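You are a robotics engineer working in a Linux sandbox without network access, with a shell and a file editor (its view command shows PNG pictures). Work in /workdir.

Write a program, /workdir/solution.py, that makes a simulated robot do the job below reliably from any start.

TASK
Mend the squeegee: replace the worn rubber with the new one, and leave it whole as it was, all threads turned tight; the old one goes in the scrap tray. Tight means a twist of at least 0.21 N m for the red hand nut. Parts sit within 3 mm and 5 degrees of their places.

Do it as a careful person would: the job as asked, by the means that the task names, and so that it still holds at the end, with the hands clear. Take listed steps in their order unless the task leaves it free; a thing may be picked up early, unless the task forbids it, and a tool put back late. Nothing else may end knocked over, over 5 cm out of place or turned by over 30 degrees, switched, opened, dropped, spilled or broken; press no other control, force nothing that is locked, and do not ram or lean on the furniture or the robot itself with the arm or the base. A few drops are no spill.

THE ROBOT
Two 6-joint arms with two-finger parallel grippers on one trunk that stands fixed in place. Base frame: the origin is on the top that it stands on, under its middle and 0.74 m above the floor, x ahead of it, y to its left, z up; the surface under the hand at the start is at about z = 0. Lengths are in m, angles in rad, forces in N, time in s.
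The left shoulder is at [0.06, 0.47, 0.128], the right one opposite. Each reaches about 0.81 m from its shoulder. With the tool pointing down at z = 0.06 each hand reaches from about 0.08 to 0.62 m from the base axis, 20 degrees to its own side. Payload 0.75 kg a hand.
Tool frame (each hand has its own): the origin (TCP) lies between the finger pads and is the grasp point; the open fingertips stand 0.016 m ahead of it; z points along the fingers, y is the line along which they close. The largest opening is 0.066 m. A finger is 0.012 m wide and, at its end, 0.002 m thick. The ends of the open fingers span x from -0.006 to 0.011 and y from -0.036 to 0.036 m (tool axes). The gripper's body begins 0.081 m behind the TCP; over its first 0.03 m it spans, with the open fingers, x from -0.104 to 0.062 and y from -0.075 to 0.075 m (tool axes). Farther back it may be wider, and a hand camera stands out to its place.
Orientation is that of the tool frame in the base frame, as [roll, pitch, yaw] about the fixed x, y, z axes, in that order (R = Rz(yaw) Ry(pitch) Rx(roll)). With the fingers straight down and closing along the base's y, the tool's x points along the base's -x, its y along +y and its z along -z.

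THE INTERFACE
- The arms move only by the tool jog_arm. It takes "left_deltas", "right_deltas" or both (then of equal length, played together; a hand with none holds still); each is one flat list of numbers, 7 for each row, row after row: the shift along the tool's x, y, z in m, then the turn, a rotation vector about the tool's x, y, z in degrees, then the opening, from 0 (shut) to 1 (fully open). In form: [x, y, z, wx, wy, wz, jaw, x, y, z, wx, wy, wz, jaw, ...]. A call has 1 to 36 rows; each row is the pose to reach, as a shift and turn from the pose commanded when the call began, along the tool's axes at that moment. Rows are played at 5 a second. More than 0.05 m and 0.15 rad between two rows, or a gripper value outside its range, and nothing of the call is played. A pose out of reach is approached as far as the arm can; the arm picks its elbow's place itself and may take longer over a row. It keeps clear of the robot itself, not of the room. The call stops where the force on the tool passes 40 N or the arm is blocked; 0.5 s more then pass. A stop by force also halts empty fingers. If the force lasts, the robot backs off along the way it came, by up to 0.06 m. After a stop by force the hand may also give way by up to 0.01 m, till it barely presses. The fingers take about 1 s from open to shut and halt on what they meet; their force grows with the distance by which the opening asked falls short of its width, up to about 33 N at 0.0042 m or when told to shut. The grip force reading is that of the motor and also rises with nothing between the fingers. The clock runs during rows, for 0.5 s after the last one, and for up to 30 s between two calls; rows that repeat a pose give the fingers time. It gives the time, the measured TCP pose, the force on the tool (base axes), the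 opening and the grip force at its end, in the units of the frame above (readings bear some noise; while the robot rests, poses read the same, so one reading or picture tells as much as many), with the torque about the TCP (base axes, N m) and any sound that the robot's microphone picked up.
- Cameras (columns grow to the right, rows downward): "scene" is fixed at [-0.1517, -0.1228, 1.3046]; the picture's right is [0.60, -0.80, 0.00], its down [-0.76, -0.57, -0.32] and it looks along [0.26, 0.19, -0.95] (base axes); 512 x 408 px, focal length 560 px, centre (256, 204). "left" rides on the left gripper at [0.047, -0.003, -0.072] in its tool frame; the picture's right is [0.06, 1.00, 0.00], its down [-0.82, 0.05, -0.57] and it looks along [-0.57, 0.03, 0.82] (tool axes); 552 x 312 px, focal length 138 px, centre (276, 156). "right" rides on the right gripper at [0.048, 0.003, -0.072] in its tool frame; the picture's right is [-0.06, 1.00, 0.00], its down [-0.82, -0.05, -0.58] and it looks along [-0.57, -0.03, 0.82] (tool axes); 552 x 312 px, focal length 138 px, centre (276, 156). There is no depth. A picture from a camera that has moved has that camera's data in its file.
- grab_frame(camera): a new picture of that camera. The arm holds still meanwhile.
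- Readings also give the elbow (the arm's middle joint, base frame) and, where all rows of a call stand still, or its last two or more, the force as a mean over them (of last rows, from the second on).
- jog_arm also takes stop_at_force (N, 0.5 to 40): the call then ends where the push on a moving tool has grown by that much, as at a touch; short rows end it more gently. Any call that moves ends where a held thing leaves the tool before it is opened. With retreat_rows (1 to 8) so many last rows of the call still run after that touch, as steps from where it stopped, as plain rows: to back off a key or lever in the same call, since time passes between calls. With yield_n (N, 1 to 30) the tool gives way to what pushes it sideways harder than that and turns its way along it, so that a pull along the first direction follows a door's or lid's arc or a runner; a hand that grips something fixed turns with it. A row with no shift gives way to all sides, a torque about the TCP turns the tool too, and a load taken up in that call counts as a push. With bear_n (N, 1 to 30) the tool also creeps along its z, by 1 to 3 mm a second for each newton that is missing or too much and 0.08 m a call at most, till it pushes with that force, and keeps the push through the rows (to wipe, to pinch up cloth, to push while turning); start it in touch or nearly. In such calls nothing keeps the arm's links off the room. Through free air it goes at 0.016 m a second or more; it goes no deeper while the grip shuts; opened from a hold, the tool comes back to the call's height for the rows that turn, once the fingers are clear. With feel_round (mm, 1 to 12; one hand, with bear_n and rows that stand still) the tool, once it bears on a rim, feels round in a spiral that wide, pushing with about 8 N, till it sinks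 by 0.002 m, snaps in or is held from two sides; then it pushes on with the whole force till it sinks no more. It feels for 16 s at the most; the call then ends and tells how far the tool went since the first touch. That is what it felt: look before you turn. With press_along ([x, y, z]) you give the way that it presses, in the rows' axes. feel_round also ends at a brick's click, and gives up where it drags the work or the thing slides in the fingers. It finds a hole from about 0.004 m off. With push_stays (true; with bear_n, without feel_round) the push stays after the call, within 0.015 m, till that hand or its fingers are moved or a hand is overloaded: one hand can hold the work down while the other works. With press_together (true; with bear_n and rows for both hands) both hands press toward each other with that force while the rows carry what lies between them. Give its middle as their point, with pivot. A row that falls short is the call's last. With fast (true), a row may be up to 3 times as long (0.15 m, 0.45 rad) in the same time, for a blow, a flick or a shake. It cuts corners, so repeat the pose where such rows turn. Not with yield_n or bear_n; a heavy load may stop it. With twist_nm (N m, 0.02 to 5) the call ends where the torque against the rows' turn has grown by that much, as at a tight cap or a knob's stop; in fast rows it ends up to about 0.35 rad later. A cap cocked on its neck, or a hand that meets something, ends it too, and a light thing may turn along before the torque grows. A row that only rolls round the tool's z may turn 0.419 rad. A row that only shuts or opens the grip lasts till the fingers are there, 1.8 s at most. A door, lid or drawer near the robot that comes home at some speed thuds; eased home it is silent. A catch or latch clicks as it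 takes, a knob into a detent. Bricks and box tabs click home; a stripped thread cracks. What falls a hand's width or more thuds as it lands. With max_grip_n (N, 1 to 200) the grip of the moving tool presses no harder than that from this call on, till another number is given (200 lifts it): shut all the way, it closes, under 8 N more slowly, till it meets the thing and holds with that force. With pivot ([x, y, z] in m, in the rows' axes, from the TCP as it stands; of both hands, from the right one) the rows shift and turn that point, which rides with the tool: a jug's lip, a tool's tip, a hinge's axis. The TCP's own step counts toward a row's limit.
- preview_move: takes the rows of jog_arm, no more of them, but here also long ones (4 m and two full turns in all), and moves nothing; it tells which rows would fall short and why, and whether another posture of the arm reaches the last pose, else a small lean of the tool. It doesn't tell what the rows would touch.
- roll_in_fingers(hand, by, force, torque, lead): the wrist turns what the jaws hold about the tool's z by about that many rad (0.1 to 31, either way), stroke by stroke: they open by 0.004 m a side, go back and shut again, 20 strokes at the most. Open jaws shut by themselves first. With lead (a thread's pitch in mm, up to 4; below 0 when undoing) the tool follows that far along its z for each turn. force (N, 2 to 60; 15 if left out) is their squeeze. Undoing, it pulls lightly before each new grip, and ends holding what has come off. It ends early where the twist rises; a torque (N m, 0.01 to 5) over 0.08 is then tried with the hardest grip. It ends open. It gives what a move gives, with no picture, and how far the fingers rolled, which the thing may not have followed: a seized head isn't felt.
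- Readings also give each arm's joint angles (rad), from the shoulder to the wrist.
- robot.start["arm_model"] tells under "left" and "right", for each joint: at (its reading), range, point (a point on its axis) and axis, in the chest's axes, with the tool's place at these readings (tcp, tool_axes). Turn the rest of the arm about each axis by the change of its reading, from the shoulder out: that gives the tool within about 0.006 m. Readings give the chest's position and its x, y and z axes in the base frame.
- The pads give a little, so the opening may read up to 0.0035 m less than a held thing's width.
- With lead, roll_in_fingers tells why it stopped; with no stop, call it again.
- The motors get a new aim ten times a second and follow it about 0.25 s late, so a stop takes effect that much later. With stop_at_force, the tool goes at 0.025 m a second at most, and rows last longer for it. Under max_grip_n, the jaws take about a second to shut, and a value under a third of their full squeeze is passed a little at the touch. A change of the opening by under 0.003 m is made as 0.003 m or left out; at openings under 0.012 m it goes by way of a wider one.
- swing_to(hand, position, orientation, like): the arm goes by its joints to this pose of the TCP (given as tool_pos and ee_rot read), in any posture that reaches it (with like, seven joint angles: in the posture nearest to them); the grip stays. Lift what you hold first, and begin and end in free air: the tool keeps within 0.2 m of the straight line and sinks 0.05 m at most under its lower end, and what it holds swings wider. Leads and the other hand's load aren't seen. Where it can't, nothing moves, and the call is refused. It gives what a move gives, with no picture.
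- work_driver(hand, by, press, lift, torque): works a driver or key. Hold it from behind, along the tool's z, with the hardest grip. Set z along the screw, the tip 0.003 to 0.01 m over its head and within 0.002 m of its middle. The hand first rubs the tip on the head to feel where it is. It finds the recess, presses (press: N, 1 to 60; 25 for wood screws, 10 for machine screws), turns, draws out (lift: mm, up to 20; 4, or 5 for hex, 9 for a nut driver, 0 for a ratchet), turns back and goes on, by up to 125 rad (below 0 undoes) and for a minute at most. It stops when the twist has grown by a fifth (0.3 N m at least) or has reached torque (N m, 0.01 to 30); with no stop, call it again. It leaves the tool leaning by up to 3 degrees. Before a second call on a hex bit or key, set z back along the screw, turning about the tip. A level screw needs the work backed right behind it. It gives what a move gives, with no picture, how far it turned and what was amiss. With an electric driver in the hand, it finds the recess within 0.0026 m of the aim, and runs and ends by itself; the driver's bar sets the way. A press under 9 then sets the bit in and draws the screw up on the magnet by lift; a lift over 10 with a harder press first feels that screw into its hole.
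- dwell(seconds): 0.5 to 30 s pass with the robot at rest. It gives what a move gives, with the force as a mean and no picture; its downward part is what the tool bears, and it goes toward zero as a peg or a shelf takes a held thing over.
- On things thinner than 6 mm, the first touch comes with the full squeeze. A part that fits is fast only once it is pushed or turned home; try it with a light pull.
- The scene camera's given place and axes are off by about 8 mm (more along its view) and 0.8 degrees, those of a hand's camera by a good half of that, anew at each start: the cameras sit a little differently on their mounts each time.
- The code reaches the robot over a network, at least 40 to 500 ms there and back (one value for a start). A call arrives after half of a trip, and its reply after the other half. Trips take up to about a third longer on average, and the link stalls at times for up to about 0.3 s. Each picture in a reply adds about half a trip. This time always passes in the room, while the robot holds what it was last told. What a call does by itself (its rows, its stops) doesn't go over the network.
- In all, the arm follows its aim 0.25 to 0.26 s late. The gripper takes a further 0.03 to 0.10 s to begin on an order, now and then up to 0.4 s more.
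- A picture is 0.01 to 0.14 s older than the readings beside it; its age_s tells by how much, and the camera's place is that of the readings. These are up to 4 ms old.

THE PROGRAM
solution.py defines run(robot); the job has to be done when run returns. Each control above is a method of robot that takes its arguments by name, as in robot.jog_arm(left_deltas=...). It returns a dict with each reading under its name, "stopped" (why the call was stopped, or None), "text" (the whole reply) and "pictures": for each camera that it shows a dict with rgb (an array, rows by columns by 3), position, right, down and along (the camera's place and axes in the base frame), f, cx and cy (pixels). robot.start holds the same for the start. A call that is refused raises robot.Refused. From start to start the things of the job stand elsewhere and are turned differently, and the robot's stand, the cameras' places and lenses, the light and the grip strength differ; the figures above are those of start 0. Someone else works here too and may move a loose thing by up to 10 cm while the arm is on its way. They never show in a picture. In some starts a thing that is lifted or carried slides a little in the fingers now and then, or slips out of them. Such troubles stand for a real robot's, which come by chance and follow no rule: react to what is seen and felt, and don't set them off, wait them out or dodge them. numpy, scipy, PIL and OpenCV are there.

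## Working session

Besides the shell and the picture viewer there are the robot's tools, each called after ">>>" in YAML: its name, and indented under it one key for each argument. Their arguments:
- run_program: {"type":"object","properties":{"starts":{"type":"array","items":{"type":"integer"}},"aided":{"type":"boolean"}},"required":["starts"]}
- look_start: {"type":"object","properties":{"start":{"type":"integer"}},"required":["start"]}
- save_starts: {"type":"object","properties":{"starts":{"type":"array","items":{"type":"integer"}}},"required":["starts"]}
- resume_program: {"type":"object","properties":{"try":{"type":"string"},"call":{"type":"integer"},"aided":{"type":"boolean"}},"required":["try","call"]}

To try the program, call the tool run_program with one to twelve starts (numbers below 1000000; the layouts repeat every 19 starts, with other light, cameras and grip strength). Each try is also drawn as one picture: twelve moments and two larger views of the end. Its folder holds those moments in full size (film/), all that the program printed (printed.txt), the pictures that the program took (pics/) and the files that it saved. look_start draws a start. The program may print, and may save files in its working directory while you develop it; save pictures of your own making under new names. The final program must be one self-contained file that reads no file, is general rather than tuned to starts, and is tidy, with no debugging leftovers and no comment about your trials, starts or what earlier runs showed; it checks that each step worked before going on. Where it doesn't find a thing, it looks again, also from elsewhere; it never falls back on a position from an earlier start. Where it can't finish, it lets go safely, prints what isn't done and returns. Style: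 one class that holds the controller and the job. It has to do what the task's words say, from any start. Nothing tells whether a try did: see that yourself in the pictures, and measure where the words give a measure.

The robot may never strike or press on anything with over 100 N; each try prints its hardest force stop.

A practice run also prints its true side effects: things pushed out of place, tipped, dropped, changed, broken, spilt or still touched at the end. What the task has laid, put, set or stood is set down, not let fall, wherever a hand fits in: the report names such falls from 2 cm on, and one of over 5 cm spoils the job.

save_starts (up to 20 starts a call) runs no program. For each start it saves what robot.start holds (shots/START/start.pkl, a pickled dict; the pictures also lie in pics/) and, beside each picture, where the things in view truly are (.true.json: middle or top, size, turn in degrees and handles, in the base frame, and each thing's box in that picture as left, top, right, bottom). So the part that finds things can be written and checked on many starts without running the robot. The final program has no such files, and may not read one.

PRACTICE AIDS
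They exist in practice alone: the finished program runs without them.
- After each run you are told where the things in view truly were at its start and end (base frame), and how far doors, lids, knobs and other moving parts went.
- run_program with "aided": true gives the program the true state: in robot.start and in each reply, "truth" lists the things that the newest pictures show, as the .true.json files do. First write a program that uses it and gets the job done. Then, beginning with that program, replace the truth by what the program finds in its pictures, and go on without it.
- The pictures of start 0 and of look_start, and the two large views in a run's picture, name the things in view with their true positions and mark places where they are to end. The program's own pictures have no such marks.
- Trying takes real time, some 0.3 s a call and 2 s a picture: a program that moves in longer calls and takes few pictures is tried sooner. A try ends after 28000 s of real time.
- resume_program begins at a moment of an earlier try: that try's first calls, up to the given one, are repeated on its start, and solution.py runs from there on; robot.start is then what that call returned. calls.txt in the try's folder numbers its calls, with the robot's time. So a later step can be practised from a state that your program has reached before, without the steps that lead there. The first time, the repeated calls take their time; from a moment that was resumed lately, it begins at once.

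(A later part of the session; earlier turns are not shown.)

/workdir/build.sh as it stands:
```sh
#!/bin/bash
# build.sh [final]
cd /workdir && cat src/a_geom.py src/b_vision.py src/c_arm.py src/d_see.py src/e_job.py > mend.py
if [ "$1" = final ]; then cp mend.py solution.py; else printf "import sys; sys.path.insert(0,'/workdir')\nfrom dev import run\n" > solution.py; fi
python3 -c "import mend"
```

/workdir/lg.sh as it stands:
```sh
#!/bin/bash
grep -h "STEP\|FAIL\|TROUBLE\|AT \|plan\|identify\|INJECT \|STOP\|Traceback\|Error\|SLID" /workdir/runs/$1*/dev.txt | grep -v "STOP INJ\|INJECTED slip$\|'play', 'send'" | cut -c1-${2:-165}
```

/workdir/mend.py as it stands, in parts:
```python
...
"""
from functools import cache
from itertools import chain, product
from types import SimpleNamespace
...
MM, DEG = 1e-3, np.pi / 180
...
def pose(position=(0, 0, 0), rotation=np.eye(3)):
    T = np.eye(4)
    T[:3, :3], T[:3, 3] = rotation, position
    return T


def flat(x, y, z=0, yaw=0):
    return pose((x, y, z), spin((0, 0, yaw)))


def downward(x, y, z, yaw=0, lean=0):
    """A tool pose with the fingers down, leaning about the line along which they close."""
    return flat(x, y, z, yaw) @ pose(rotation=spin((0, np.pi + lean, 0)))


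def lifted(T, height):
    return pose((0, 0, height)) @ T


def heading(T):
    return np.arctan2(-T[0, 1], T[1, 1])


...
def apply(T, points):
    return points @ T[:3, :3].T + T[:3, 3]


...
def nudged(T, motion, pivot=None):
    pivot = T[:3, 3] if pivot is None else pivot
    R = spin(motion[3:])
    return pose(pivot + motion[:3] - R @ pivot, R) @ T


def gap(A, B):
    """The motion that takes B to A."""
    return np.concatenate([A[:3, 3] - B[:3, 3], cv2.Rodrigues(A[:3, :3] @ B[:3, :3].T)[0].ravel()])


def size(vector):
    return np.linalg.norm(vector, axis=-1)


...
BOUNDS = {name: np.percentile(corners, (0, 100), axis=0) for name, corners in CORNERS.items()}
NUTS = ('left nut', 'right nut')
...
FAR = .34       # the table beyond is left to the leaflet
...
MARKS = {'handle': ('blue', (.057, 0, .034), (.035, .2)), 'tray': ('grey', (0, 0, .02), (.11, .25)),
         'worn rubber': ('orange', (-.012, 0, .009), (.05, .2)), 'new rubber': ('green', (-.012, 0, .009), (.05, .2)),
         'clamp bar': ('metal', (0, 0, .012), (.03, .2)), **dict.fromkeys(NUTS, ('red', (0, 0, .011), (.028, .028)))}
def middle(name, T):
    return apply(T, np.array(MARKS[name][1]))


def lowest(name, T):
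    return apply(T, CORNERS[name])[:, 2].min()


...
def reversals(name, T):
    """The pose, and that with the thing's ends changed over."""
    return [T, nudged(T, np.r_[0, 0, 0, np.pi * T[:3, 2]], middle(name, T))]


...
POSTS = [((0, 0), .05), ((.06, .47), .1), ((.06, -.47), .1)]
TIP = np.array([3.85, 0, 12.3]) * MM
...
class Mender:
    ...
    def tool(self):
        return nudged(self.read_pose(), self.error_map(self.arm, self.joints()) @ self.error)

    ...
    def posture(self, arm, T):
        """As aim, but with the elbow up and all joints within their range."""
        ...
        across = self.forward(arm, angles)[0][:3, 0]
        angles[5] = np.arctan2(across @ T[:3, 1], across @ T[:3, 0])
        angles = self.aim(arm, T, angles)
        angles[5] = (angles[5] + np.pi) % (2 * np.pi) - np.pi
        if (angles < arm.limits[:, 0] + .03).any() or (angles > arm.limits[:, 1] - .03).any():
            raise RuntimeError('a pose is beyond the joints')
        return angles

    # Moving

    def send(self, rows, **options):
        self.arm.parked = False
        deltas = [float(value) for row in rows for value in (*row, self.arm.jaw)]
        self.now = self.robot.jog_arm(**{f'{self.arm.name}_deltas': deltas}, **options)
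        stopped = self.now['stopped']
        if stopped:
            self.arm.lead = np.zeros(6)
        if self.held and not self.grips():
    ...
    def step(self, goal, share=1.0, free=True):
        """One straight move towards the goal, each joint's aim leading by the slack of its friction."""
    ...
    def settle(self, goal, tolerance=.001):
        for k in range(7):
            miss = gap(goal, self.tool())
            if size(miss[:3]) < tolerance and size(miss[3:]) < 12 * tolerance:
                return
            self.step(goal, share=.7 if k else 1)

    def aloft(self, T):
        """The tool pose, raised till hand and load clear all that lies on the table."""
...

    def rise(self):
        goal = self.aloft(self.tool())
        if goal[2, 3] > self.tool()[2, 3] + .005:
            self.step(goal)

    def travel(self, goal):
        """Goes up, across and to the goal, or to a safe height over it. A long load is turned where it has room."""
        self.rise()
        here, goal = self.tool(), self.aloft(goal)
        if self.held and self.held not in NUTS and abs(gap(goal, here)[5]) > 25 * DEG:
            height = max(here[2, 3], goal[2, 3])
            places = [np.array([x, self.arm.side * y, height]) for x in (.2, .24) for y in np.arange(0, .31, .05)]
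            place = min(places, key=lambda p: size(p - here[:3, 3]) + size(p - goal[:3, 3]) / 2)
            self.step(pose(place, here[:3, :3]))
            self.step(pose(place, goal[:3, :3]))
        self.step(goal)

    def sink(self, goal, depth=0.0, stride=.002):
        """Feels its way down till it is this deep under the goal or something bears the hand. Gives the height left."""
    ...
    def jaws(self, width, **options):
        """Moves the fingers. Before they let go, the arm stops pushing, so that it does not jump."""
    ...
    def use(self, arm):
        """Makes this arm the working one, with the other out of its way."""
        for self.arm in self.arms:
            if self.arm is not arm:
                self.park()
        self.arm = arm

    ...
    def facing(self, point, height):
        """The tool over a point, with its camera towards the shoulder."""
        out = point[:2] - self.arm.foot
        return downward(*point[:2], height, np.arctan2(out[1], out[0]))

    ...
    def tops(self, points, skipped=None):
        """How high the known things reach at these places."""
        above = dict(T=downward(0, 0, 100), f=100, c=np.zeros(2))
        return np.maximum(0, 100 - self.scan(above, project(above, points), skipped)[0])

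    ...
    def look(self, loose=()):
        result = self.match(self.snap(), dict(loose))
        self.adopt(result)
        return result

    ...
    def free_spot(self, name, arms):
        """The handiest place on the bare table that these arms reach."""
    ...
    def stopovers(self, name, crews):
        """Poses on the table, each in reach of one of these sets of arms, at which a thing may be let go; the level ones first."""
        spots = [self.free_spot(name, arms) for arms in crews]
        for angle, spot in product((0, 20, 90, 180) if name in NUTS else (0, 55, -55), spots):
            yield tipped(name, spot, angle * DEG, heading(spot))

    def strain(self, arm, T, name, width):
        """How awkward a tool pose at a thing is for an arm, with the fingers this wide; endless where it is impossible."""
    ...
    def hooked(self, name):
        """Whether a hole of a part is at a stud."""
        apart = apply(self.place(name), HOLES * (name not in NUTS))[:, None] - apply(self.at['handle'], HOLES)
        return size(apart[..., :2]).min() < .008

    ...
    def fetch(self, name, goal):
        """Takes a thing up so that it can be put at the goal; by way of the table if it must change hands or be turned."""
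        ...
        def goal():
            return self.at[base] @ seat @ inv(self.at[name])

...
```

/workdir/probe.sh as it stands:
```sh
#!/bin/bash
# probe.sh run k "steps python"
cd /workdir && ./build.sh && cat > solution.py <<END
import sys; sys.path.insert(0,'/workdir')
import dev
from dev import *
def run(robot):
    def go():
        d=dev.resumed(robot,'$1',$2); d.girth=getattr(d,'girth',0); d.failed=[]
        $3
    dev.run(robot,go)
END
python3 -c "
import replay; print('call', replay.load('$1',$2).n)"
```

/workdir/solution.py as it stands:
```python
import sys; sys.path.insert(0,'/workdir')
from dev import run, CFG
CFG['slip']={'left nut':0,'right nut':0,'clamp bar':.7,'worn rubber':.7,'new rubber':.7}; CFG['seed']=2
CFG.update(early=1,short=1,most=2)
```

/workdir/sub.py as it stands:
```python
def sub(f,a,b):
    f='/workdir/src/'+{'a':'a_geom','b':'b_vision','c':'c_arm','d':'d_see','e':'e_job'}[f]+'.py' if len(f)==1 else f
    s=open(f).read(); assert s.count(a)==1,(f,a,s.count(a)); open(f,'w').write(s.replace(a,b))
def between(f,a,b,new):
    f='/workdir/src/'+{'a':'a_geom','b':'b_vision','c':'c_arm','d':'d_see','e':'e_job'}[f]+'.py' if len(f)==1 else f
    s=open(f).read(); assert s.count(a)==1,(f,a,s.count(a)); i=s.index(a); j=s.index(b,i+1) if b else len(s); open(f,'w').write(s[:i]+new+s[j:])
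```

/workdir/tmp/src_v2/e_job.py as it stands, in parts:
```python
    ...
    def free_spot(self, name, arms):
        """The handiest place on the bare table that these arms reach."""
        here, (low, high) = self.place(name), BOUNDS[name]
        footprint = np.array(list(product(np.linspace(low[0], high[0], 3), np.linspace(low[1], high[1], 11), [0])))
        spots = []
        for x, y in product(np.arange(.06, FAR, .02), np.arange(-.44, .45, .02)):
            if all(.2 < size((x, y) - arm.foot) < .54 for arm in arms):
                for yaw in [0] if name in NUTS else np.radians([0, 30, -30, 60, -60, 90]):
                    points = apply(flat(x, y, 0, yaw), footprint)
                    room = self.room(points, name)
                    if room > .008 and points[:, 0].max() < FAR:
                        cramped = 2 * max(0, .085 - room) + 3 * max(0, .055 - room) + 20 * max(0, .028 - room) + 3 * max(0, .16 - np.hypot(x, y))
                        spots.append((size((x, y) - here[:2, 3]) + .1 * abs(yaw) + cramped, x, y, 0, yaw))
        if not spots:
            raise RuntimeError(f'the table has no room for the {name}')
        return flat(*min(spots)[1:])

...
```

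```bash
cd /workdir && rm -rf tmp/src_v3 && cp -r src tmp/src_v3 && python3 - <<'E'
from sub import *
sub('a','from functools import cache\n','from contextlib import suppress\nfrom functools import cache\n')
sub('c','''    # Moving
''','''    def reaches(self, T):
        with suppress(RuntimeError):
            return self.posture(self.arm, T) is not None
        return False

    def feasible(self, goal):
        """The goal, or else the first pose that the arm can take on the way from there to an easy one."""
        out = goal[:2, 3] - self.arm.foot
        easy = self.facing(self.arm.foot + .35 * out / size(out), goal[2, 3])
        poses = (nudged(goal, gap(easy, goal) * share) for share in (0, .04, .08, .15, .3, .6))
        return next(filter(self.reaches, poses), easy)

    # Moving
''')
between('c','    def rise(self):','    def travel(','''    def rise(self):
        """Goes straight up till hand and load are clear; where the arm cannot, it draws in for the last of the way."""
        here = self.tool()
        climb = self.aloft(here)[2, 3] - here[2, 3]
        for height in np.arange(climb, .005, -.01):
            if self.reaches(lifted(here, height + .003)):
                self.step(lifted(here, height))
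                climb -= height
                break
        if climb > .005:
            self.step(self.feasible(self.aloft(self.tool())))

''')
sub('c','here, goal = self.tool(), self.aloft(goal)','here, goal = self.tool(), self.feasible(self.aloft(goal))')
sub('e','''        spots = [self.free_spot(name, arms) for arms in crews]
''','''        spots = []
        for arms in crews:
            with suppress(RuntimeError):
                spots.append(self.free_spot(name, arms))
''')
E
./build.sh; ls runs/037_start227/*.pkl | tail -2; tail -30 runs/037_start227/dev.txt | head -12; grep -n "v1[01][0-9]" runs/037_start225/dev.txt | tail -8
```

```text
runs/037_start227/s120.pkl
runs/037_start227/s121.pkl
  #477 SLID new rubber [-1.7  0.1  0.1] [ -0.2 -20.6  -0.1]
  #482 v119.1 r check_grasp [-0.1 -1.1  0.6] [-0.   0.  -0.1] crade 0.93/0.75 hande 0.82/0.50 clamr 0.94/0.82 trayy 0.07/0.06 wornr 0.43/0.14 new r 0.97/0.91
  #490 sink left 11.4 [-0.1  0.7 11.4] [ 0.  -0.1 -0.2] [-6.8, -18.3, -2.3]
  #492 v120.1 r check_grasp [ 0.1 -0.3  0.5] [ 0.   0.1 -0. ] crade 0.93/0.71 hande 0.87/0.72 clamr 0.93/0.82 trayy 0.35/0.11 wornr 0.51/0.27 new r 0.97/0.92
  #497 v121.1 r check_grasp [ 0.1 -0.2  0.2] [ 0.1  0.1 -0. ] crade 0.93/0.71 hande 0.93/0.90 clamr 0.94/0.83 trayy 0.39/0.18 wornr 0.50/0.00 new r 0.97/0.91
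  #505 sink left -2.9 [-0.6 -0.1 -2.9] [-0.1  0.1  0.1] [9.0, 23.3, -1.9]
  #509 sink left 0.5 [-0.3 -0.5  0.5] [-0.1  0.  -0. ] [-0.1, 1.2, 2.2]
  #512 sink left 1.0 [-0.2 -0.6  1. ] [-0.2 -0.4 -0.2] [3.7, 12.2, 11.0]
  #514 t=998 FAIL ['put_on', 'put_on', 'rise', 'step', 'posture', 'aim', 'inverse'] 
TROUBLE put on new rubber: a pose is out of reach
TROUBLE put on new rubber: a pose is out of reach
TROUBLE put on new rubber: a pose is out of reach
212:  #427 v112 l identify tray merit 0.97 (0.97/0.97) fits 2 1s [254.  387.6  15. ] yaw 153 tilt 0 | true [253. 386.  15.] yaw -26 tilt 0
214:  #430 v113 l identify worn rubber merit 0.79 (0.80/0.77) fits 3 2s [172.4 109.5   4.5] yaw 2 tilt 0 | true [172. 109.   5.] yaw 183 tilt 0
216:  #432 v114 l identify worn rubber merit 0.94 (0.94/0.94) fits 3 1s [171.  109.5   4.5] yaw -178 tilt 0 | true [172. 109.   5.] yaw 183 tilt 0
222:  #435 v115 l identify tray merit 0.94 (0.96/0.93) fits 2 1s [253.8 387.6  15. ] yaw 153 tilt 0 | true [253. 386.  15.] yaw -26 tilt 0
224:  #438 v116 l identify worn rubber merit 0.96 (0.96/0.96) fits 3 2s [171.  109.6   4.5] yaw -178 tilt 0 | true [172. 109.   5.] yaw 183 tilt 0
226:  #440 v117 l identify worn rubber merit 0.86 (0.86/0.85) fits 3 1s [171.9 109.6   4.5] yaw -178 tilt 0 | true [172. 109.   5.] yaw 183 tilt 0
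232:  #443 v118 l identify tray merit 0.96 (0.97/0.95) fits 2 2s [253.9 387.6  15. ] yaw 153 tilt 0 | true [253. 386.  15.] yaw -26 tilt 0
234:  #446 v119 l identify worn rubber merit 0.94 (0.94/0.93) fits 3 1s [171.4 109.6   4.5] yaw -177 tilt 0 | true [172. 109.   5.] yaw 183 tilt 0
```

```bash
cd /workdir && ./probe.sh 037_start227 121 "d.put('handle', SEATS['new rubber'], STUD_TOP-.02); d.rise(); print('risen', d.tool()); d.persist(d.put_on,'new rubber'); d.persist(d.put_on,'clamp bar'); d.persist(d.withdraw)"
```

```text
call 497
```

>>> resume_program:
  try: "037_start227"
  call: 497
  aided: true

```text
start 227: the program ran to its end; ended at 1131 s after 106 calls; force stops 0; side effects: none; picture: runs/038_start227/film.png
truly, at the start (base frame, m): new rubber middle [0.18, -0.298, 0.005], turned -119.0 degrees; clamp bar middle [0.28, 0.0, 0.035], turned -90.0 degrees; red hand nut middle [0.28, 0.055, 0.049], turned -90.0 degrees; red hand nut middle [0.28, -0.055, 0.049], turned -90.0 degrees; worn rubber middle [0.268, 0.0, 0.025], turned -90.0 degrees; scrap tray top [0.262, 0.316, 0.004], turned -112.0 degrees; squeegee handle middle [0.31, 0.0, 0.032], turned -90.0 degrees; leaflet middle [0.588, -0.031, 0.133], turned -105.0 degrees; scrap tray middle [0.262, 0.316, 0.015], turned -112.0 degrees
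truly, at the end (base frame, m): new rubber middle [0.269, 0.002, 0.025], turned -90.0 degrees; clamp bar middle [0.282, 0.002, 0.035], turned -90.0 degrees; red hand nut middle [0.057, 0.16, 0.008], turned -68.0 degrees; red hand nut middle [0.321, -0.199, 0.008], turned -112.0 degrees; worn rubber middle [0.262, 0.315, 0.009], turned -112.0 degrees; scrap tray top [0.263, 0.315, 0.004], turned -112.0 degrees; scrap tray middle [0.263, 0.315, 0.015], turned -112.0 degrees; squeegee handle middle [0.311, 0.001, 0.032], turned -90.0 degrees
injected {} twists [] slips 0
```

```bash
cd /workdir && ./lg.sh 038; ./probe.sh 037_start225 114 "d.persist(d.scrap,'worn rubber'); d.persist(d.put_on,'new rubber'); d.persist(d.put_on,'clamp bar'); d.persist(d.withdraw)"
```

```text
#545 t=1036 STEP put_on new rubber
  AT new rubber [270.2   2.2  24.6] yaw -0 tilt 0 | true [269.   2.  25.] yaw 0 tilt 0
#546 t=1036 STEP put_on clamp bar
  #552 v127 l identify clamp bar merit 0.90 (0.91/0.89) fits 2 1s [159.6   0.8   6. ] yaw 3 tilt 0 | true [159.  -1.   6.] yaw 3 tilt 0
  AT clamp bar [159.6   0.8   6. ] yaw 3 tilt 0 | true [159.  -1.   6.] yaw 3 tilt 0
  plan clamp bar to [282.4   1.2  29. ] tilt 0 right tip [-0. -0.  2.] yaw 93 lean 0 0.1s
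  AT clamp bar [283.1   1.9  35.1] yaw -0 tilt 0 | true [282.   2.  35.] yaw 0 tilt 0
#602 t=1125 STEP withdraw
call 432
```

>>> resume_program:
  try: "037_start225"
  call: 432
  aided: true

```text
start 225: the program ran to its end; ended at 1103 s after 228 calls; force stops 0; side effects: none; picture: runs/039_start225/film.png
truly, at the start (base frame, m): new rubber middle [0.223, -0.274, 0.005], turned -132.0 degrees; clamp bar middle [0.23, 0.05, 0.035], turned -90.0 degrees; red hand nut middle [0.23, 0.105, 0.049], turned -90.0 degrees; red hand nut middle [0.23, -0.005, 0.049], turned -90.0 degrees; worn rubber middle [0.218, 0.05, 0.025], turned -90.0 degrees; scrap tray top [0.253, 0.386, 0.004], turned -116.0 degrees; leaflet middle [0.503, -0.042, 0.133], turned -106.0 degrees; squeegee handle middle [0.26, 0.05, 0.032], turned -90.0 degrees; scrap tray middle [0.253, 0.386, 0.015], turned -116.0 degrees
truly, at the end (base frame, m): new rubber middle [0.218, 0.051, 0.025], turned -90.0 degrees; clamp bar middle [0.23, 0.05, 0.035], turned -90.0 degrees; red hand nut middle [0.321, 0.238, 0.008], turned -113.0 degrees; red hand nut middle [0.124, -0.138, 0.008], turned -63.0 degrees; worn rubber middle [0.261, 0.427, 0.009], turned 56.0 degrees; scrap tray top [0.262, 0.427, 0.004], turned -124.0 degrees; scrap tray middle [0.262, 0.427, 0.015], turned -124.0 degrees; squeegee handle middle [0.26, 0.05, 0.032], turned -90.0 degrees; leaflet middle [0.503, -0.042, 0.133], turned -106.0 degrees
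TROUBLE scrap worn rubber: the fingers met something beside the worn rubber
TROUBLE scrap worn rubber: the fingers met something beside the worn rubber
injected {} twists [] slips 0
```

```bash
cd /workdir && ./lg.sh 039; grep "sink left" runs/039*/dev.txt | head
```

```text
#432 t=743 STEP scrap worn rubber
  #435 v115 l identify tray merit 0.97 (0.98/0.96) fits 2 1s [253.8 387.5  15. ] yaw 153 tilt 0 | true [253. 386.  15.] yaw -26 tilt 0
  AT tray [253.8 387.5  15. ] yaw 153 tilt 0 | true [253. 386.  15.] yaw -26 tilt 0
  #438 v116 l identify worn rubber merit 0.82 (0.83/0.81) fits 3 1s [172.2 109.6   4.5] yaw -178 tilt 0 | true [172. 109.   5.] yaw 183 tilt 0
  AT worn rubber [172.2 109.6   4.5] yaw -178 tilt 0 | true [172. 109.   5.] yaw 183 tilt 0
  #440 v117 l identify worn rubber merit 0.87 (0.89/0.86) fits 3 1s [171.8 109.4   4.5] yaw -178 tilt 0 | true [172. 109.   5.] yaw 183 tilt 0
  AT worn rubber [171.8 109.4   4.5] yaw -178 tilt 0 | true [172. 109.   5.] yaw 183 tilt 0
  plan worn rubber to [243.  392.9   4. ] tilt 0 left tip [-12. -75.   9.] yaw -88 lean -36 3.4s
  #455 t=790 FAIL ['scrap', 'fetch', 'pick'] 
TROUBLE scrap worn rubber: the fingers met something beside the worn rubber
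#456 t=794 STEP scrap worn rubber
  #461 v120 l identify tray merit 0.95 (0.96/0.94) fits 2 1s [254.2 387.9  15. ] yaw 153 tilt 0 | true [253. 386.  15.] yaw -26 tilt 0
  AT tray [254.2 387.9  15. ] yaw 153 tilt 0 | true [253. 386.  15.] yaw -26 tilt 0
  #464 v121 l identify worn rubber merit 0.93 (0.94/0.93) fits 3 1s [171.2 109.6   4.5] yaw -178 tilt 0 | true [172. 109.   5.] yaw 183 tilt 0
  AT worn rubber [171.2 109.6   4.5] yaw -178 tilt 0 | true [172. 109.   5.] yaw 183 tilt 0
  #466 v122 l identify worn rubber merit 0.95 (0.95/0.95) fits 3 1s [170.9 109.5   4.5] yaw -178 tilt 0 | true [172. 109.   5.] yaw 183 tilt 0
  AT worn rubber [170.9 109.5   4.5] yaw -178 tilt 0 | true [172. 109.   5.] yaw 183 tilt 0
  plan worn rubber to [243.4 393.2   4. ] tilt 0 None 2.1s
  plan worn rubber to [ 60. 180.   0.] tilt 0 None 2.3s
  plan worn rubber to [ 47.5 180.   10.6] tilt 55 None 1.2s
  plan worn rubber to [ 62.3 180.   30.3] tilt 55 None 1.1s
  #466 plan SHOVE worn rubber
  #491 v124 l identify worn rubber merit 0.90 (0.96/0.95) fits 18 3s [151.5 208.9  11.6] yaw 178 tilt 19 | true [152. 207.  12.] yaw 179 tilt 16
  #493 v125 l identify worn rubber merit 0.89 (0.97/0.94) fits 3 1s [151.2 208.7  11.8] yaw 178 tilt 19 | true [152. 207.  12.] yaw 179 tilt 16
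  AT worn rubber [151.2 208.7  11.8] yaw 178 tilt 19 | true [152. 207.  12.] yaw 179 tilt 16
  plan worn rubber to [243.4 393.2   4. ] tilt 0 left tip [-12.   0.   5.] yaw -92 lean -1 0.2s
  #504 t=880 FAIL ['scrap', 'fetch', 'pick'] 
TROUBLE scrap worn rubber: the fingers met something beside the worn rubber
#505 t=881 STEP scrap worn rubber
  #510 v128 l identify tray merit 0.92 (0.92/0.92) fits 3 2s [264.6 428.6  15. ] yaw 146 tilt 0 | true [262. 427.  15.] yaw -34 tilt 0
  AT tray [264.6 428.6  15. ] yaw 146 tilt 0 | true [262. 427.  15.] yaw -34 tilt 0
  #513 v129 l identify worn rubber merit 0.80 (0.90/0.82) fits 21 5s [150.4 208.3  12.2] yaw -2 tilt 19 | true [151. 207.  12.] yaw 179 tilt 17
  AT worn rubber [150.4 208.3  12.2] yaw -2 tilt 19 | true [151. 207.  12.] yaw 179 tilt 17
  #515 v130 l identify worn rubber merit 0.90 (0.96/0.96) fits 3 1s [150.3 208.4  12.5] yaw 178 tilt 19 | true [151. 207.  12.] yaw 179 tilt 17
  AT worn rubber [150.3 208.4  12.5] yaw 178 tilt 19 | true [151. 207.  12.] yaw 179 tilt 17
  plan worn rubber to [254.7 435.4   4. ] tilt 0 left tip [-12.   0.   2.] yaw 88 lean 0 0.2s
  #556 v137 l identify tray merit 0.97 (0.97/0.97) fits 2 1s [263.7 428.6  15. ] yaw 146 tilt 0 | true [262. 427.  15.] yaw -34 tilt 0
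  AT tray [263.7 428.6  15. ] yaw 146 tilt 0 | true [262. 427.  15.] yaw -34 tilt 0
  #558 v138 l identify worn rubber merit 0.82 (0.89/0.86) fits 3 1s [263.6 429.1  10.2] yaw 146 tilt 0 | true [261. 427.   9.] yaw 146 tilt 0
  AT worn rubber [263.6 429.1  10.2] yaw 146 tilt 0 | true [261. 427.   9.] yaw 146 tilt 0
  AT worn rubber [263.6 429.1  10.2] yaw 146 tilt 0 | true [261. 427.   9.] yaw 146 tilt 0
#558 t=966 STEP put_on new rubber
  #562 v139 r identify new rubber merit 0.97 (0.97/0.96) fits 3 1s [ 219.4 -274.2    4.5] yaw -43 tilt 0 | true [ 223. -274.    5.] yaw -42 tilt 0
  AT new rubber [ 219.4 -274.2    4.5] yaw -43 tilt 0 | true [ 223. -274.    5.] yaw -42 tilt 0
  plan new rubber to [229.1  51.   20. ] tilt 0 right tip [-12.   0.   2.] yaw 47 lean 0 0.0s
  AT new rubber [217.   51.5  23.7] yaw -1 tilt 0 | true [218.  51.  25.] yaw 0 tilt 0
#609 t=1032 STEP put_on clamp bar
  #615 v147 l identify clamp bar merit 0.95 (0.96/0.94) fits 2 1s [119.5 117.9   6. ] yaw -0 tilt 0 | true [121. 117.   6.] yaw 0 tilt 0
  AT clamp bar [119.5 117.9   6. ] yaw -0 tilt 0 | true [121. 117.   6.] yaw 0 tilt 0
  plan clamp bar to [229.4  51.1  29. ] tilt 0 left tip [0. 0. 2.] yaw -90 lean -0 0.1s
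  AT clamp bar [229.7  50.5  34.8] yaw -0 tilt 0 | true [230.  50.  35.] yaw 0 tilt 0
#659 t=1098 STEP withdraw
  #455 sink left 7.0 [ 1.3 -3.5  7. ] [-1.1 -0.   0.4] [-1.6, 2.8, 7.6]
  #474 sink left -1.4 [ 0.6  0.  -1.4] [0.2 0.1 0.1] [0.3, -1.4, 2.4]
  #504 sink left 9.4 [ 0.2 -0.2  9.4] [-0.3  0.3  0. ] [1.6, 3.9, 20.7]
  #527 sink left 1.2 [-0.9 -0.3  1.2] [-0.1  0.4 -0. ] [0.9, 2.1, 12.6]
  #542 sink left -0.4 [-0.5 -0.3 -0.4] [-0.1  0.2 -0.1] [0.6, 0.6, 2.9]
  #547 sink left -0.7 [-0.2  0.3 -0.7] [ 0.1 -0.  -0.2] [0.9, 1.5, 2.7]
  #550 sink left 0.8 [-0.5 -0.4  0.8] [ 0.1 -0.  -0. ] [-9.8, 2.4, 20.9]
  #573 sink left -0.1 [-0.9 -0.5 -0.1] [-0.   0.1  0.6] [-6.3, -5.5, 3.1]
  #597 sink left -1.8 [-1.3  0.5 -1.8] [ 0.1  0.1 -0.1] [4.8, 15.2, -2.7]
  #602 sink left -0.5 [-0.5  0.1 -0.5] [ 0.2  0.3 -0.2] [0.4, 4.8, 2.4]
```

View /workdir/runs/039_start225/film.png

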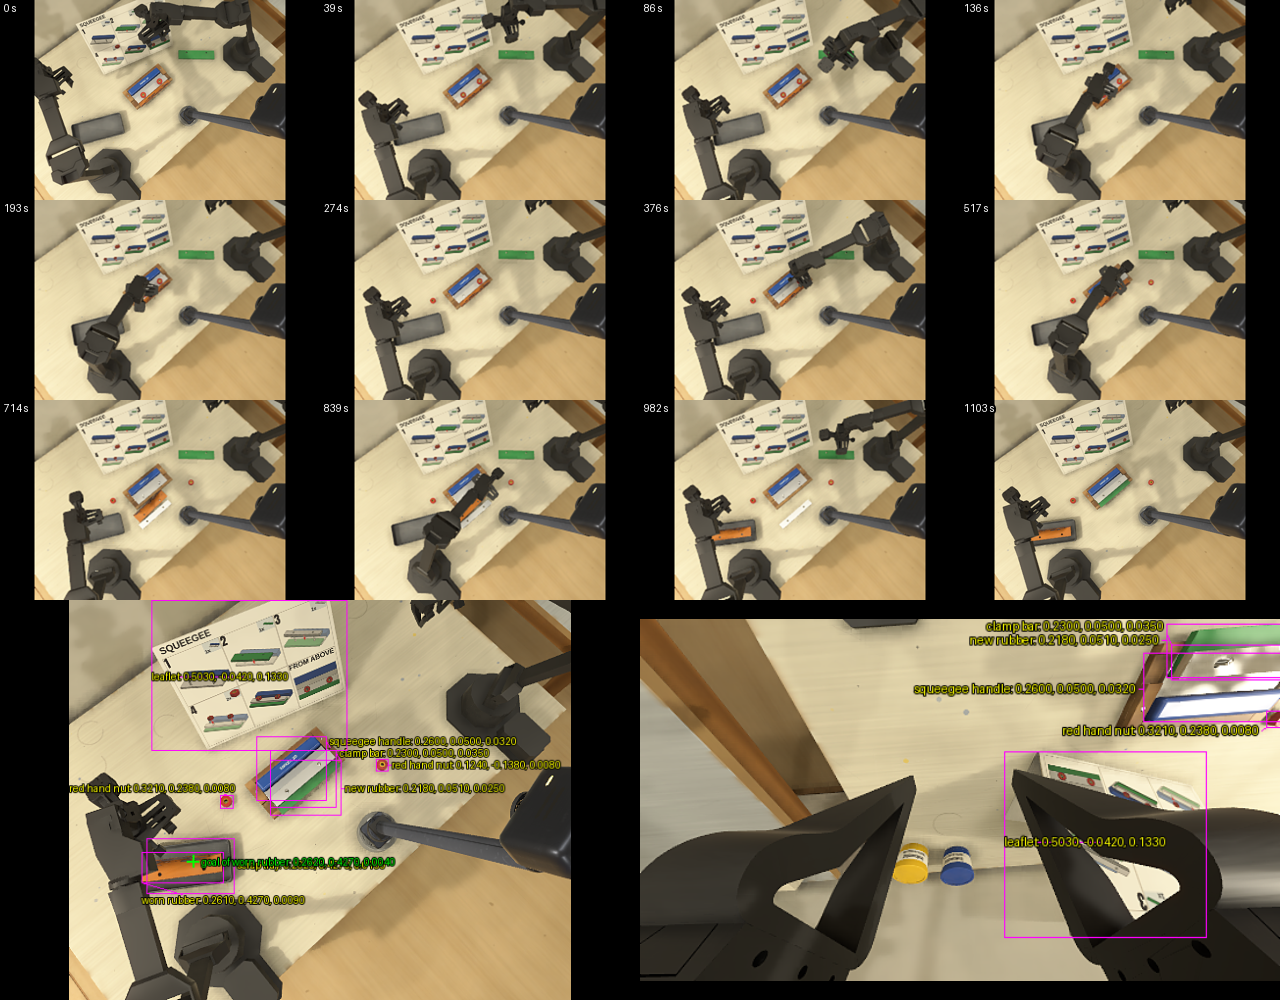

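```bash
cd /workdir && awk -F'[# ]' '$2>=466 && $2<=492' runs/039*/trace.txt | cut -c1-200; python3 replay.py 1.2 2 039_start225:122 039_start225:123 039_start225:124 039_start225:125 2>&1 | tail -5
```

```text
#467 t=826.1 l step<travel<shove rows 17 [   6.7 -117.2   78. ] [ 0.1  0.2 87.9] jaw 1.00 -> [173.7 -18.   94.7] [-178.5    1.5   89.4] F[-3.9, 12.6, -1.5] M[-0.14, 0.07, 0.14] w65.5 q[1.328, 0.534, 0
#468 t=828.3 l jaws<shove<fetch rows 3 [0. 0. 0.] [0. 0. 0.] jaw 0.00 -> [173.8 -19.4  94.8] [-178.4    1.7   89.2] F[-0.7, 2.2, 0.5] M[0.13, 0.03, 0.17] w0.0 q[1.328, 0.536, 0.0, 1.243, 0.035, 1.342,
#470 t=830.2 l step<settle<shove rows 3 [ 7.7 -0.1 56.4] [0.2 0.6 0.3] jaw 0.00 -> [172.7 -16.4  41.8] [-178.4    1.8   88.7] F[-0.6, 0.3, 2.9] M[0.05, -0.07, 0.11] w0.0 q[1.33, 0.579, 0.0, 1.351, 0.0
#471 t=831.3 l step<sink<shove rows 2 [2.  3.1 4.9] [ 0.   0.2 -1.2] jaw 0.00 -> [173.3 -14.8  36.1] [-178.5    1.3   89. ] F[-0.2, 0.0, 3.7] M[0.1, 0.07, -0.11] w0.0 q[1.33, 0.585, 0.0, 1.36, 0.033, 
#472 t=832.3 l step<sink<shove rows 2 [-0.2 -0.2  5.9] [ 0.1 -0.1 -0.2] jaw 0.00 -> [173.5 -15.1  30.8] [-178.5    1.4   89.5] F[-0.6, -1.8, 4.3] M[0.14, -0.03, -0.16] w0.0 q[1.328, 0.593, 0.0, 1.363,
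#473 t=833.4 l step<sink<shove rows 2 [ 0.1 -0.4  5.8] [ 0.1 -0.1  0.4] jaw 0.00 -> [173.3 -15.1  25.3] [-178.4    1.4   89.5] F[0.0, -1.8, 4.1] M[0.1, -0.02, 0.08] w0.0 q[1.328, 0.6, 0.0, 1.37, 0.035
#474 t=834.4 l step<sink<shove rows 2 [-0.4 -2.4  5.6] [-0.  -0.   0.5] jaw 0.00 -> [173.6 -15.3  19.7] [-178.4    1.4   89.4] F[0.3, -1.4, 2.4] M[0.11, -0.07, 0.13] w0.0 q[1.328, 0.609, 0.0, 1.377, 0
#475 t=835.5 l step<shove<fetch rows 2 [ 5.   2.5 -9.4] [-0.3 -1.  -0.3] jaw 0.00 -> [171.9  -9.3  18.2] [-178.4    1.5   89.3] F[2.3, -12.9, -2.1] M[0.11, 0.05, 0.02] w0.0 q[1.328, 0.59, 0.0, 1.415, 
#476 t=836.5 l step<shove<fetch rows 2 [ 5.9  0.3 -3. ] [-0.  -0.  -0.1] jaw 0.00 -> [171.7  -3.   19.5] [-178.4    1.2   89.4] F[2.1, -13.3, -2.7] M[0.16, 0.05, 0.13] w0.0 q[1.325, 0.572, 0.0, 1.442,
#477 t=837.6 l step<shove<fetch rows 2 [ 5.7  0.2 -1.6] [-0.1 -0.3  0. ] jaw 0.00 -> [172.4   2.2  22.2] [-178.5    1.8   89.4] F[2.6, -13.7, -2.7] M[0.13, -0.03, 0.08] w0.0 q[1.321, 0.546, 0.0, 1.478
#478 t=838.6 l step<shove<fetch rows 2 [ 6.5 -0.7  1. ] [0.1 0.3 0. ] jaw 0.00 -> [172.2   7.7  22.6] [-178.3    1.8   89.2] F[0.8, -11.5, -2.4] M[-0.07, -0.07, 0.1] w0.0 q[1.318, 0.531, 0.0, 1.506, 0
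#479 t=839.7 l step<shove<fetch rows 2 [7.3 0.  1.5] [-0.4  0.4 -0.5] jaw 0.00 -> [172.1  14.   21.8] [-178.5    1.8   89.2] F[2.9, -12.6, -2.2] M[0.1, 0.07, -0.06] w0.0 q[1.316, 0.513, 0.0, 1.539, 0.
#480 t=840.7 l step<shove<fetch rows 2 [ 6.8 -0.6  0.7] [-0.   0.2 -0.3] jaw 0.00 -> [170.9  20.9  21.1] [-178.5    1.5   89.5] F[2.6, -12.6, -1.1] M[0.07, 0.06, -0.13] w0.0 q[1.314, 0.496, 0.0, 1.571
#481 t=841.8 l step<shove<fetch rows 2 [ 5.8 -0.   0.1] [-0.1 -0.   0.7] jaw 0.00 -> [170.5  27.3  20.9] [-178.8    1.5   89.4] F[2.1, -12.9, -1.9] M[0.07, 0.04, 0.11] w0.0 q[1.314, 0.476, 0.0, 1.604,
#482 t=842.8 l step<shove<fetch rows 2 [ 5.2  0.1 -0.6] [ 0.2 -0.1 -0.1] jaw 0.00 -> [171.4  32.8  20.3] [-178.5    1.5   89.4] F[1.5, -12.5, -1.5] M[0.1, -0.07, 0.1] w0.0 q[1.307, 0.464, 0.0, 1.628, 
#483 t=843.9 l step<shove<fetch rows 2 [ 5.8 -1.2 -0.6] [-0.  -0.1 -0.1] jaw 0.00 -> [170.7  39.4  21.4] [-178.5    1.5   89.4] F[2.4, -12.7, -2.1] M[0.11, -0.02, 0.07] w0.0 q[1.306, 0.445, 0.0, 1.658
#484 t=844.9 l step<shove<fetch rows 2 [ 5.2 -0.6  0.2] [-0.1 -0.1 -0.2] jaw 0.00 -> [170.5  43.8  21.2] [-178.6    1.8   89.6] F[2.4, -12.2, -1.2] M[0.11, -0.02, -0.01] w0.0 q[1.302, 0.429, 0.0, 1.68
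#485 t=845.9 l step<shove<fetch rows 2 [ 6.7 -0.1  0.1] [-0.1  0.2  0.3] jaw 0.00 -> [169.7  50.1  21.9] [-178.5    1.5   89.6] F[1.9, -11.6, -0.8] M[0.12, 0.0, 0.11] w0.0 q[1.3, 0.414, 0.0, 1.71, 0.0
#486 t=847.0 l step<shove<fetch rows 2 [ 6.6 -0.3  1. ] [-0.1 -0.   0. ] jaw 0.00 -> [169.5  56.1  21.3] [-178.8    1.7   89.5] F[1.8, -11.8, -1.6] M[0.08, 0.08, 0.13] w0.0 q[1.299, 0.396, 0.0, 1.74, 
#487 t=848.0 l step<shove<fetch rows 2 [ 6.3 -0.6 -0.3] [ 0.2  0.1 -0.1] jaw 0.00 -> [169.2  61.7  23.2] [-178.9    2.    89.6] F[1.3, -7.8, -1.7] M[-0.03, 0.01, 0.18] w0.0 q[1.297, 0.374, 0.0, 1.77, 
#488 t=849.4 l step<rise<shove rows 4 [ -7.5  -1.6 -84.6] [-0.1 -1.3  0.5] jaw 0.00 -> [169.6  63.5  99.1] [-178.4    1.8   89.2] F[-0.4, -1.9, -5.2] M[-0.08, -0.09, 0.06] w0.0 q[1.292, 0.262, 0.0, 1.
#489 t=851.5 l jaws<regard<confirm rows 3 [0. 0. 0.] [0. 0. 0.] jaw 1.00 -> [169.9  62.8 101.2] [-178.5    1.9   89.1] F[0.9, -0.7, -3.3] M[-0.08, 0.05, 0.06] w65.9 q[1.292, 0.26, 0.0, 1.656, 0.037, 1
#490 t=855.4 l step<travel<lookout rows 16 [ 31.8  -1.5 -66.3] [ -0.    0.1 -82. ] jaw 1.00 -> [170.5  97.  165.2] [-177.9   -1.5  170.8] F[0.2, -1.8, -5.1] M[-0.1, 0.0, -0.1] w65.9 q[1.262, 0.103, 0.
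#492 t=860.6 l step<travel<lookout rows 5 [ 53.4  87.3 -27.4] [-0.7  0.3 -5.1] jaw 1.00 -> [134.5 190.1 195.8] [-177.6   -1.2  176.2] F[3.9, -8.1, 2.0] M[-0.16, 0.02, -0.13] w65.9 q[1.286, -0.243, 0.0
039_start225:122 466 {'cradle': (0.87, 0.84), 'handle': (0.95, 0.93), 'right nut': (0.92, 0.91), 'new rubber': (0.97, 0.88), 'clamp bar': (0.97, 0.95), 'tray': (0.4, 0.21)}
039_start225:123 469 {'cradle': (0.93, 0.0), 'handle': (0.96, 0.94), 'clamp bar': (0.93, 0.88), 'worn rubber': (0.89, 0.87)}
039_start225:124 491 {'cradle': (0.97, 0.92), 'handle': (0.93, 0.91), 'right nut': (0.93, 0.9), 'new rubber': (0.96, 0.8), 'clamp bar': (0.8, 0.77), 'tray': (0.11, 0.09)}
039_start225:125 493 {'cradle': (0.97, 0.96), 'handle': (0.88, 0.87), 'left nut': (0.79, 0.78), 'right nut': (0.86, 0.85), 'new rubber': (0.95, 0.67), 'clamp bar': (0.7, 0.58), 'tray': (0.24, 0.11)}
```

View /workdir/tmp/v.png

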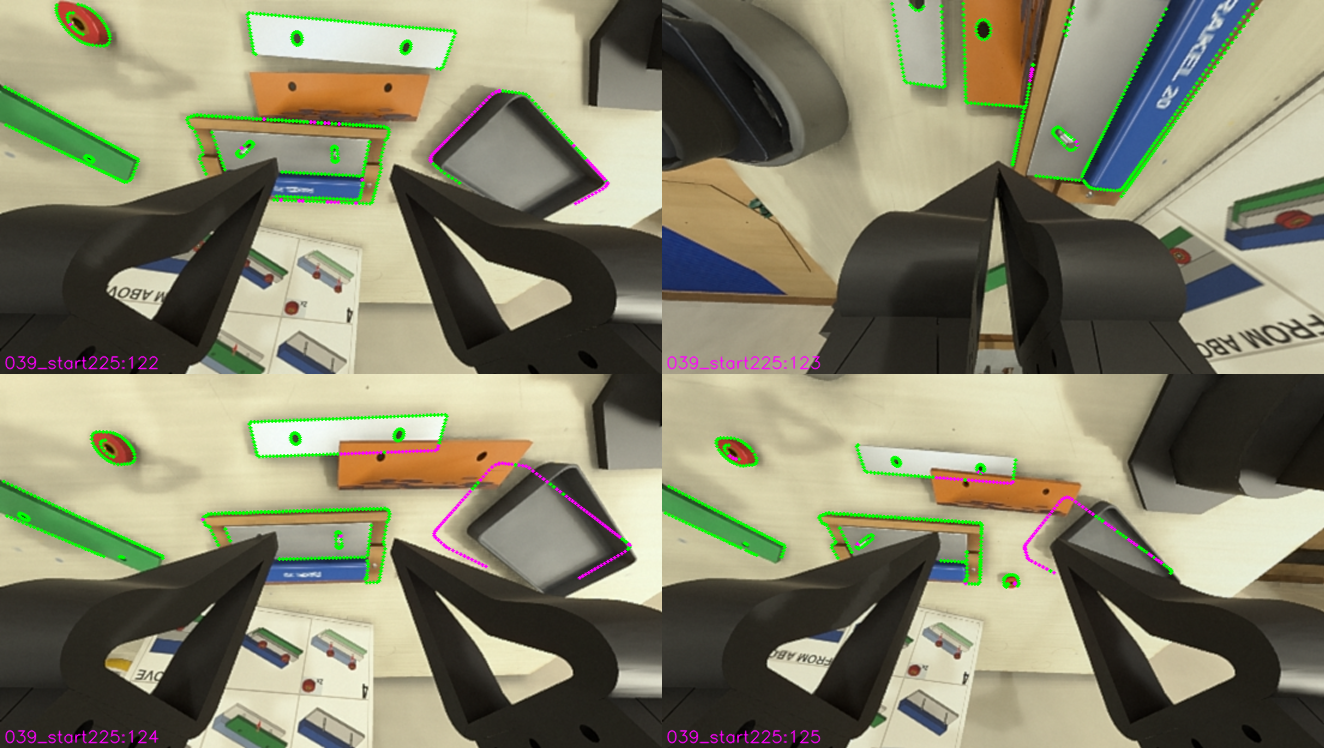

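```bash
cd /workdir && python3 - <<'E'
from sub import *
between('e','    def shove(self, name):','    def fetch(','''    def plan_shove(self, name):
        """The arm and the tool poses, first and last, that push a thing the freest way; a long one along its length."""
        T, (low, high), options = self.at[name], BOUNDS[name], []
        ways = reversals(name, T)
        if name in NUTS:
            ways = [flat(*middle(name, T)[:2], lowest(name, T) + .003, yaw * DEG) for yaw in range(0, 360, 30)]
        for way in ways:
            ends = apply(way, np.array([(MARKS[name][1][0], low[1] + y, .002) for y in (-.018, .06)]))
            ahead = apply(way, np.mgrid[low[0]:high[0]:6j, high[1]:high[1] + .08:21j, .003:1].reshape(3, -1).T)
            blocked = np.mean(self.tops(ahead, name) > ahead[:, 2]) ** .3 + (ahead[:, 0].max() > FAR + .02)
            blocked += any(size(ahead[:, :2] - centre).min() < radius for centre, radius in POSTS)
            for arm, yaw, lean in product(self.arms, np.radians([0, 90, 180, 270]), np.radians([0, 35, -35])):
                tools = [downward(x, y, max(z, 0) + .002 + .006 * abs(lean), heading(way) + yaw, lean) @ pose(-TIP)
                         for x, y, z in ends]
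                options.append((sum(self.strain(arm, tool, name, 0) for tool in tools) + 10 * blocked, arm, *tools))
        cost, *best = min(options, key=lambda option: option[0])
        if cost == np.inf or self.hooked(name):
            raise RuntimeError(f'the {name} is out of reach')
        return best

    def shove(self, name):
        """Pushes a thing out from where the fingers have no room to hold it."""
        self.failed.clear()
        arm, start, end = self.plan_shove(name)
        self.use(arm)
        self.travel(start)
        self.jaws(0)
        self.look()
        self.settle(lifted(start, .02), .002)
        self.lost[name] = self.at.pop(name)
        for share in np.linspace(0, 1, 14)[1:] if self.sink(start, stride=.005) < .004 else ():
            goal = nudged(start, gap(end, start) * share)
            self.step(goal, free=False)
            if size(gap(goal, self.tool())[:3]) > .007:
                self.step(nudged(self.tool(), gap(start, end) / 10))
                break
        self.rise()

''')
E
./build.sh; awk 'length>120 {print FILENAME":"FNR": "length}' src/*.py | wc -l;  awk 'length>120 {print FILENAME":"FNR": "$0}' src/*.py
```

```text
30
src/a_geom.py:100:     return dict(stuff=STUFFS.index(stuff), planes=planes, edges=corners[edges[:, :2]], faces=edges[:, 2:], traced=traced)
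src/a_geom.py:116:     top = np.vstack([(xs[i], ys[j], zs[1]) + radius * (ball - 1) * (2 * i - 1, 2 * j - 1, 1) for i, j in np.ndindex(2, 2)])
src/a_geom.py:150:             for part in (finger, carriage) for side in (1, -1)] + [box('hand', (-104, 10), (-75, 75), (-110, -76), False)]
src/a_geom.py:165:                box('wood', (20.1, 89.8), (101.3, 125), (12, 23.6)), box('wood', (20.1, 89.8), (-125, -101.3), (12, 23.6)),
src/c_arm.py:17: AROUND = np.array([(0, 0, 0)] + [(r * np.cos(a), r * np.sin(a), 0) for r in (.003, .008) for a in np.arange(5) * 72 * DEG])
src/c_arm.py:20: HANGS = [(0, 0), (.012, 15), (.024, 15), (.024, 0)], [(.007, 0)]      # height and lean of a long part, or a nut, on the studs
src/c_arm.py:247:         """Rolls the wrist to this angle, following a thread of this lead. Gives the angle rolled, clockwise from above."""
src/d_see.py:28:             return project(dict(T=nudged(given, motion), f=picture['f'], c=(picture['cx'], picture['cy'])), points + shift)
src/d_see.py:86:         """Fits the known and the guessed things, or only one, to a view. Tells for each what share of its edges is there."""
src/d_see.py:91:                        axes=tool[:3, :3] if name == self.held else spin((0, 0, heading(T))), traced=only in (None, name))
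src/d_see.py:93:         hand = dict(T=tool, solids=fingers(self.reading('width')), held=True, leeway=leeway(0), axes=np.eye(3), traced=False)
src/d_see.py:133:         seats = {'cradle': np.eye(4), 'handle': np.eye(4)} | {name: T for name, T in SEATS.items() if name != 'new rubber'}
src/d_see.py:177:         """Poses for a thing where its colour shows, other than on known things: on the table first, then on top of them."""
src/d_see.py:202:         """Matches a thing from this pose on. The merit is the share of its edges that are there; flat poses are favoured."""
src/d_see.py:207:         buried = 2 * max(0, np.mean(self.tops(top, name) > top[:, 2] + .003) - .2) + 50 * max(0, -.004 - lowest(name, result.T))
src/d_see.py:237:         """Tells whether a thing shows clearly from close by. One that is not flat on the table must do so twice alike."""
src/d_see.py:256:         stops = [flat(x, y * side, 0, np.pi / 2) for x, y in ((.27, .07), (.27, .25), (.27, .43), (.14, .16)) for side in (1, -1)]
src/e_job.py:23:                     cramped = np.maximum(0, [.085 - room, .055 - room, .028 - room, .16 - np.hypot(x, y)]) @ (2, 3, 20, 3)
src/e_job.py:30:         """Poses on the table, each in reach of one of these sets of arms, at which a thing may be let go; the level ones first."""
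src/e_job.py:39:         """How awkward a tool pose at a thing is for an arm, with the fingers this wide; endless where it is impossible."""
src/e_job.py:64:             for yaw, lean, depth in product(range(0, 360, 45), (0, 12, -12, 24, -24, 35, -35, 44, -44, -52), (5.3, 3, 1)):
src/e_job.py:65:                 tool = base @ downward(0, 0, 0, yaw * DEG, lean * DEG) @ pose(-TIP + (TIP[0] * (lean == 0), 0, depth * MM))
src/e_job.py:73:             holds, leans, places = by_edges if tilt(T) < 42 * DEG else by_faces, (0, 12, -12, 24, -24, -36), range(-75, 76, 25)
src/e_job.py:77:         options = [(cost + 1.5 * sum(size(gap(tool, bad) * (1, 1, 1, .05, .05, .05)) < .012 for bad in self.failed), tool)
src/e_job.py:127:         """Lifts what the fingers have closed on; off the studs level and in short steps, watching that the handle stays."""
src/e_job.py:131:             start = nudged(start, np.r_[0, 0, 0, np.cross(T[:3, 2], (0, 0, 1))], max(apply(T, HOLES), key=lambda hole: hole[2]))
src/e_job.py:219:         """Takes a thing up so that it can be put at the goal; by way of the table if it must change hands or be turned."""
src/e_job.py:272:                 if self.sink(lifted(aside @ goal(), rim - .004)) > .002 or self.sink(lifted(goal(), .003), stride=.004) > .002:
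src/e_job.py:422:             goal = self.handiest([T for way in self.stopovers(name, [[self.arm]]) for T in alike(name, way)]) @ inv(self.at[name])
src/e_job.py:446:         steps = [(self.survey,), (self.make_room,), *[(self.take_off, name) for name in (*NUTS, 'clamp bar')], (self.scrap, 'worn rubber'),
```

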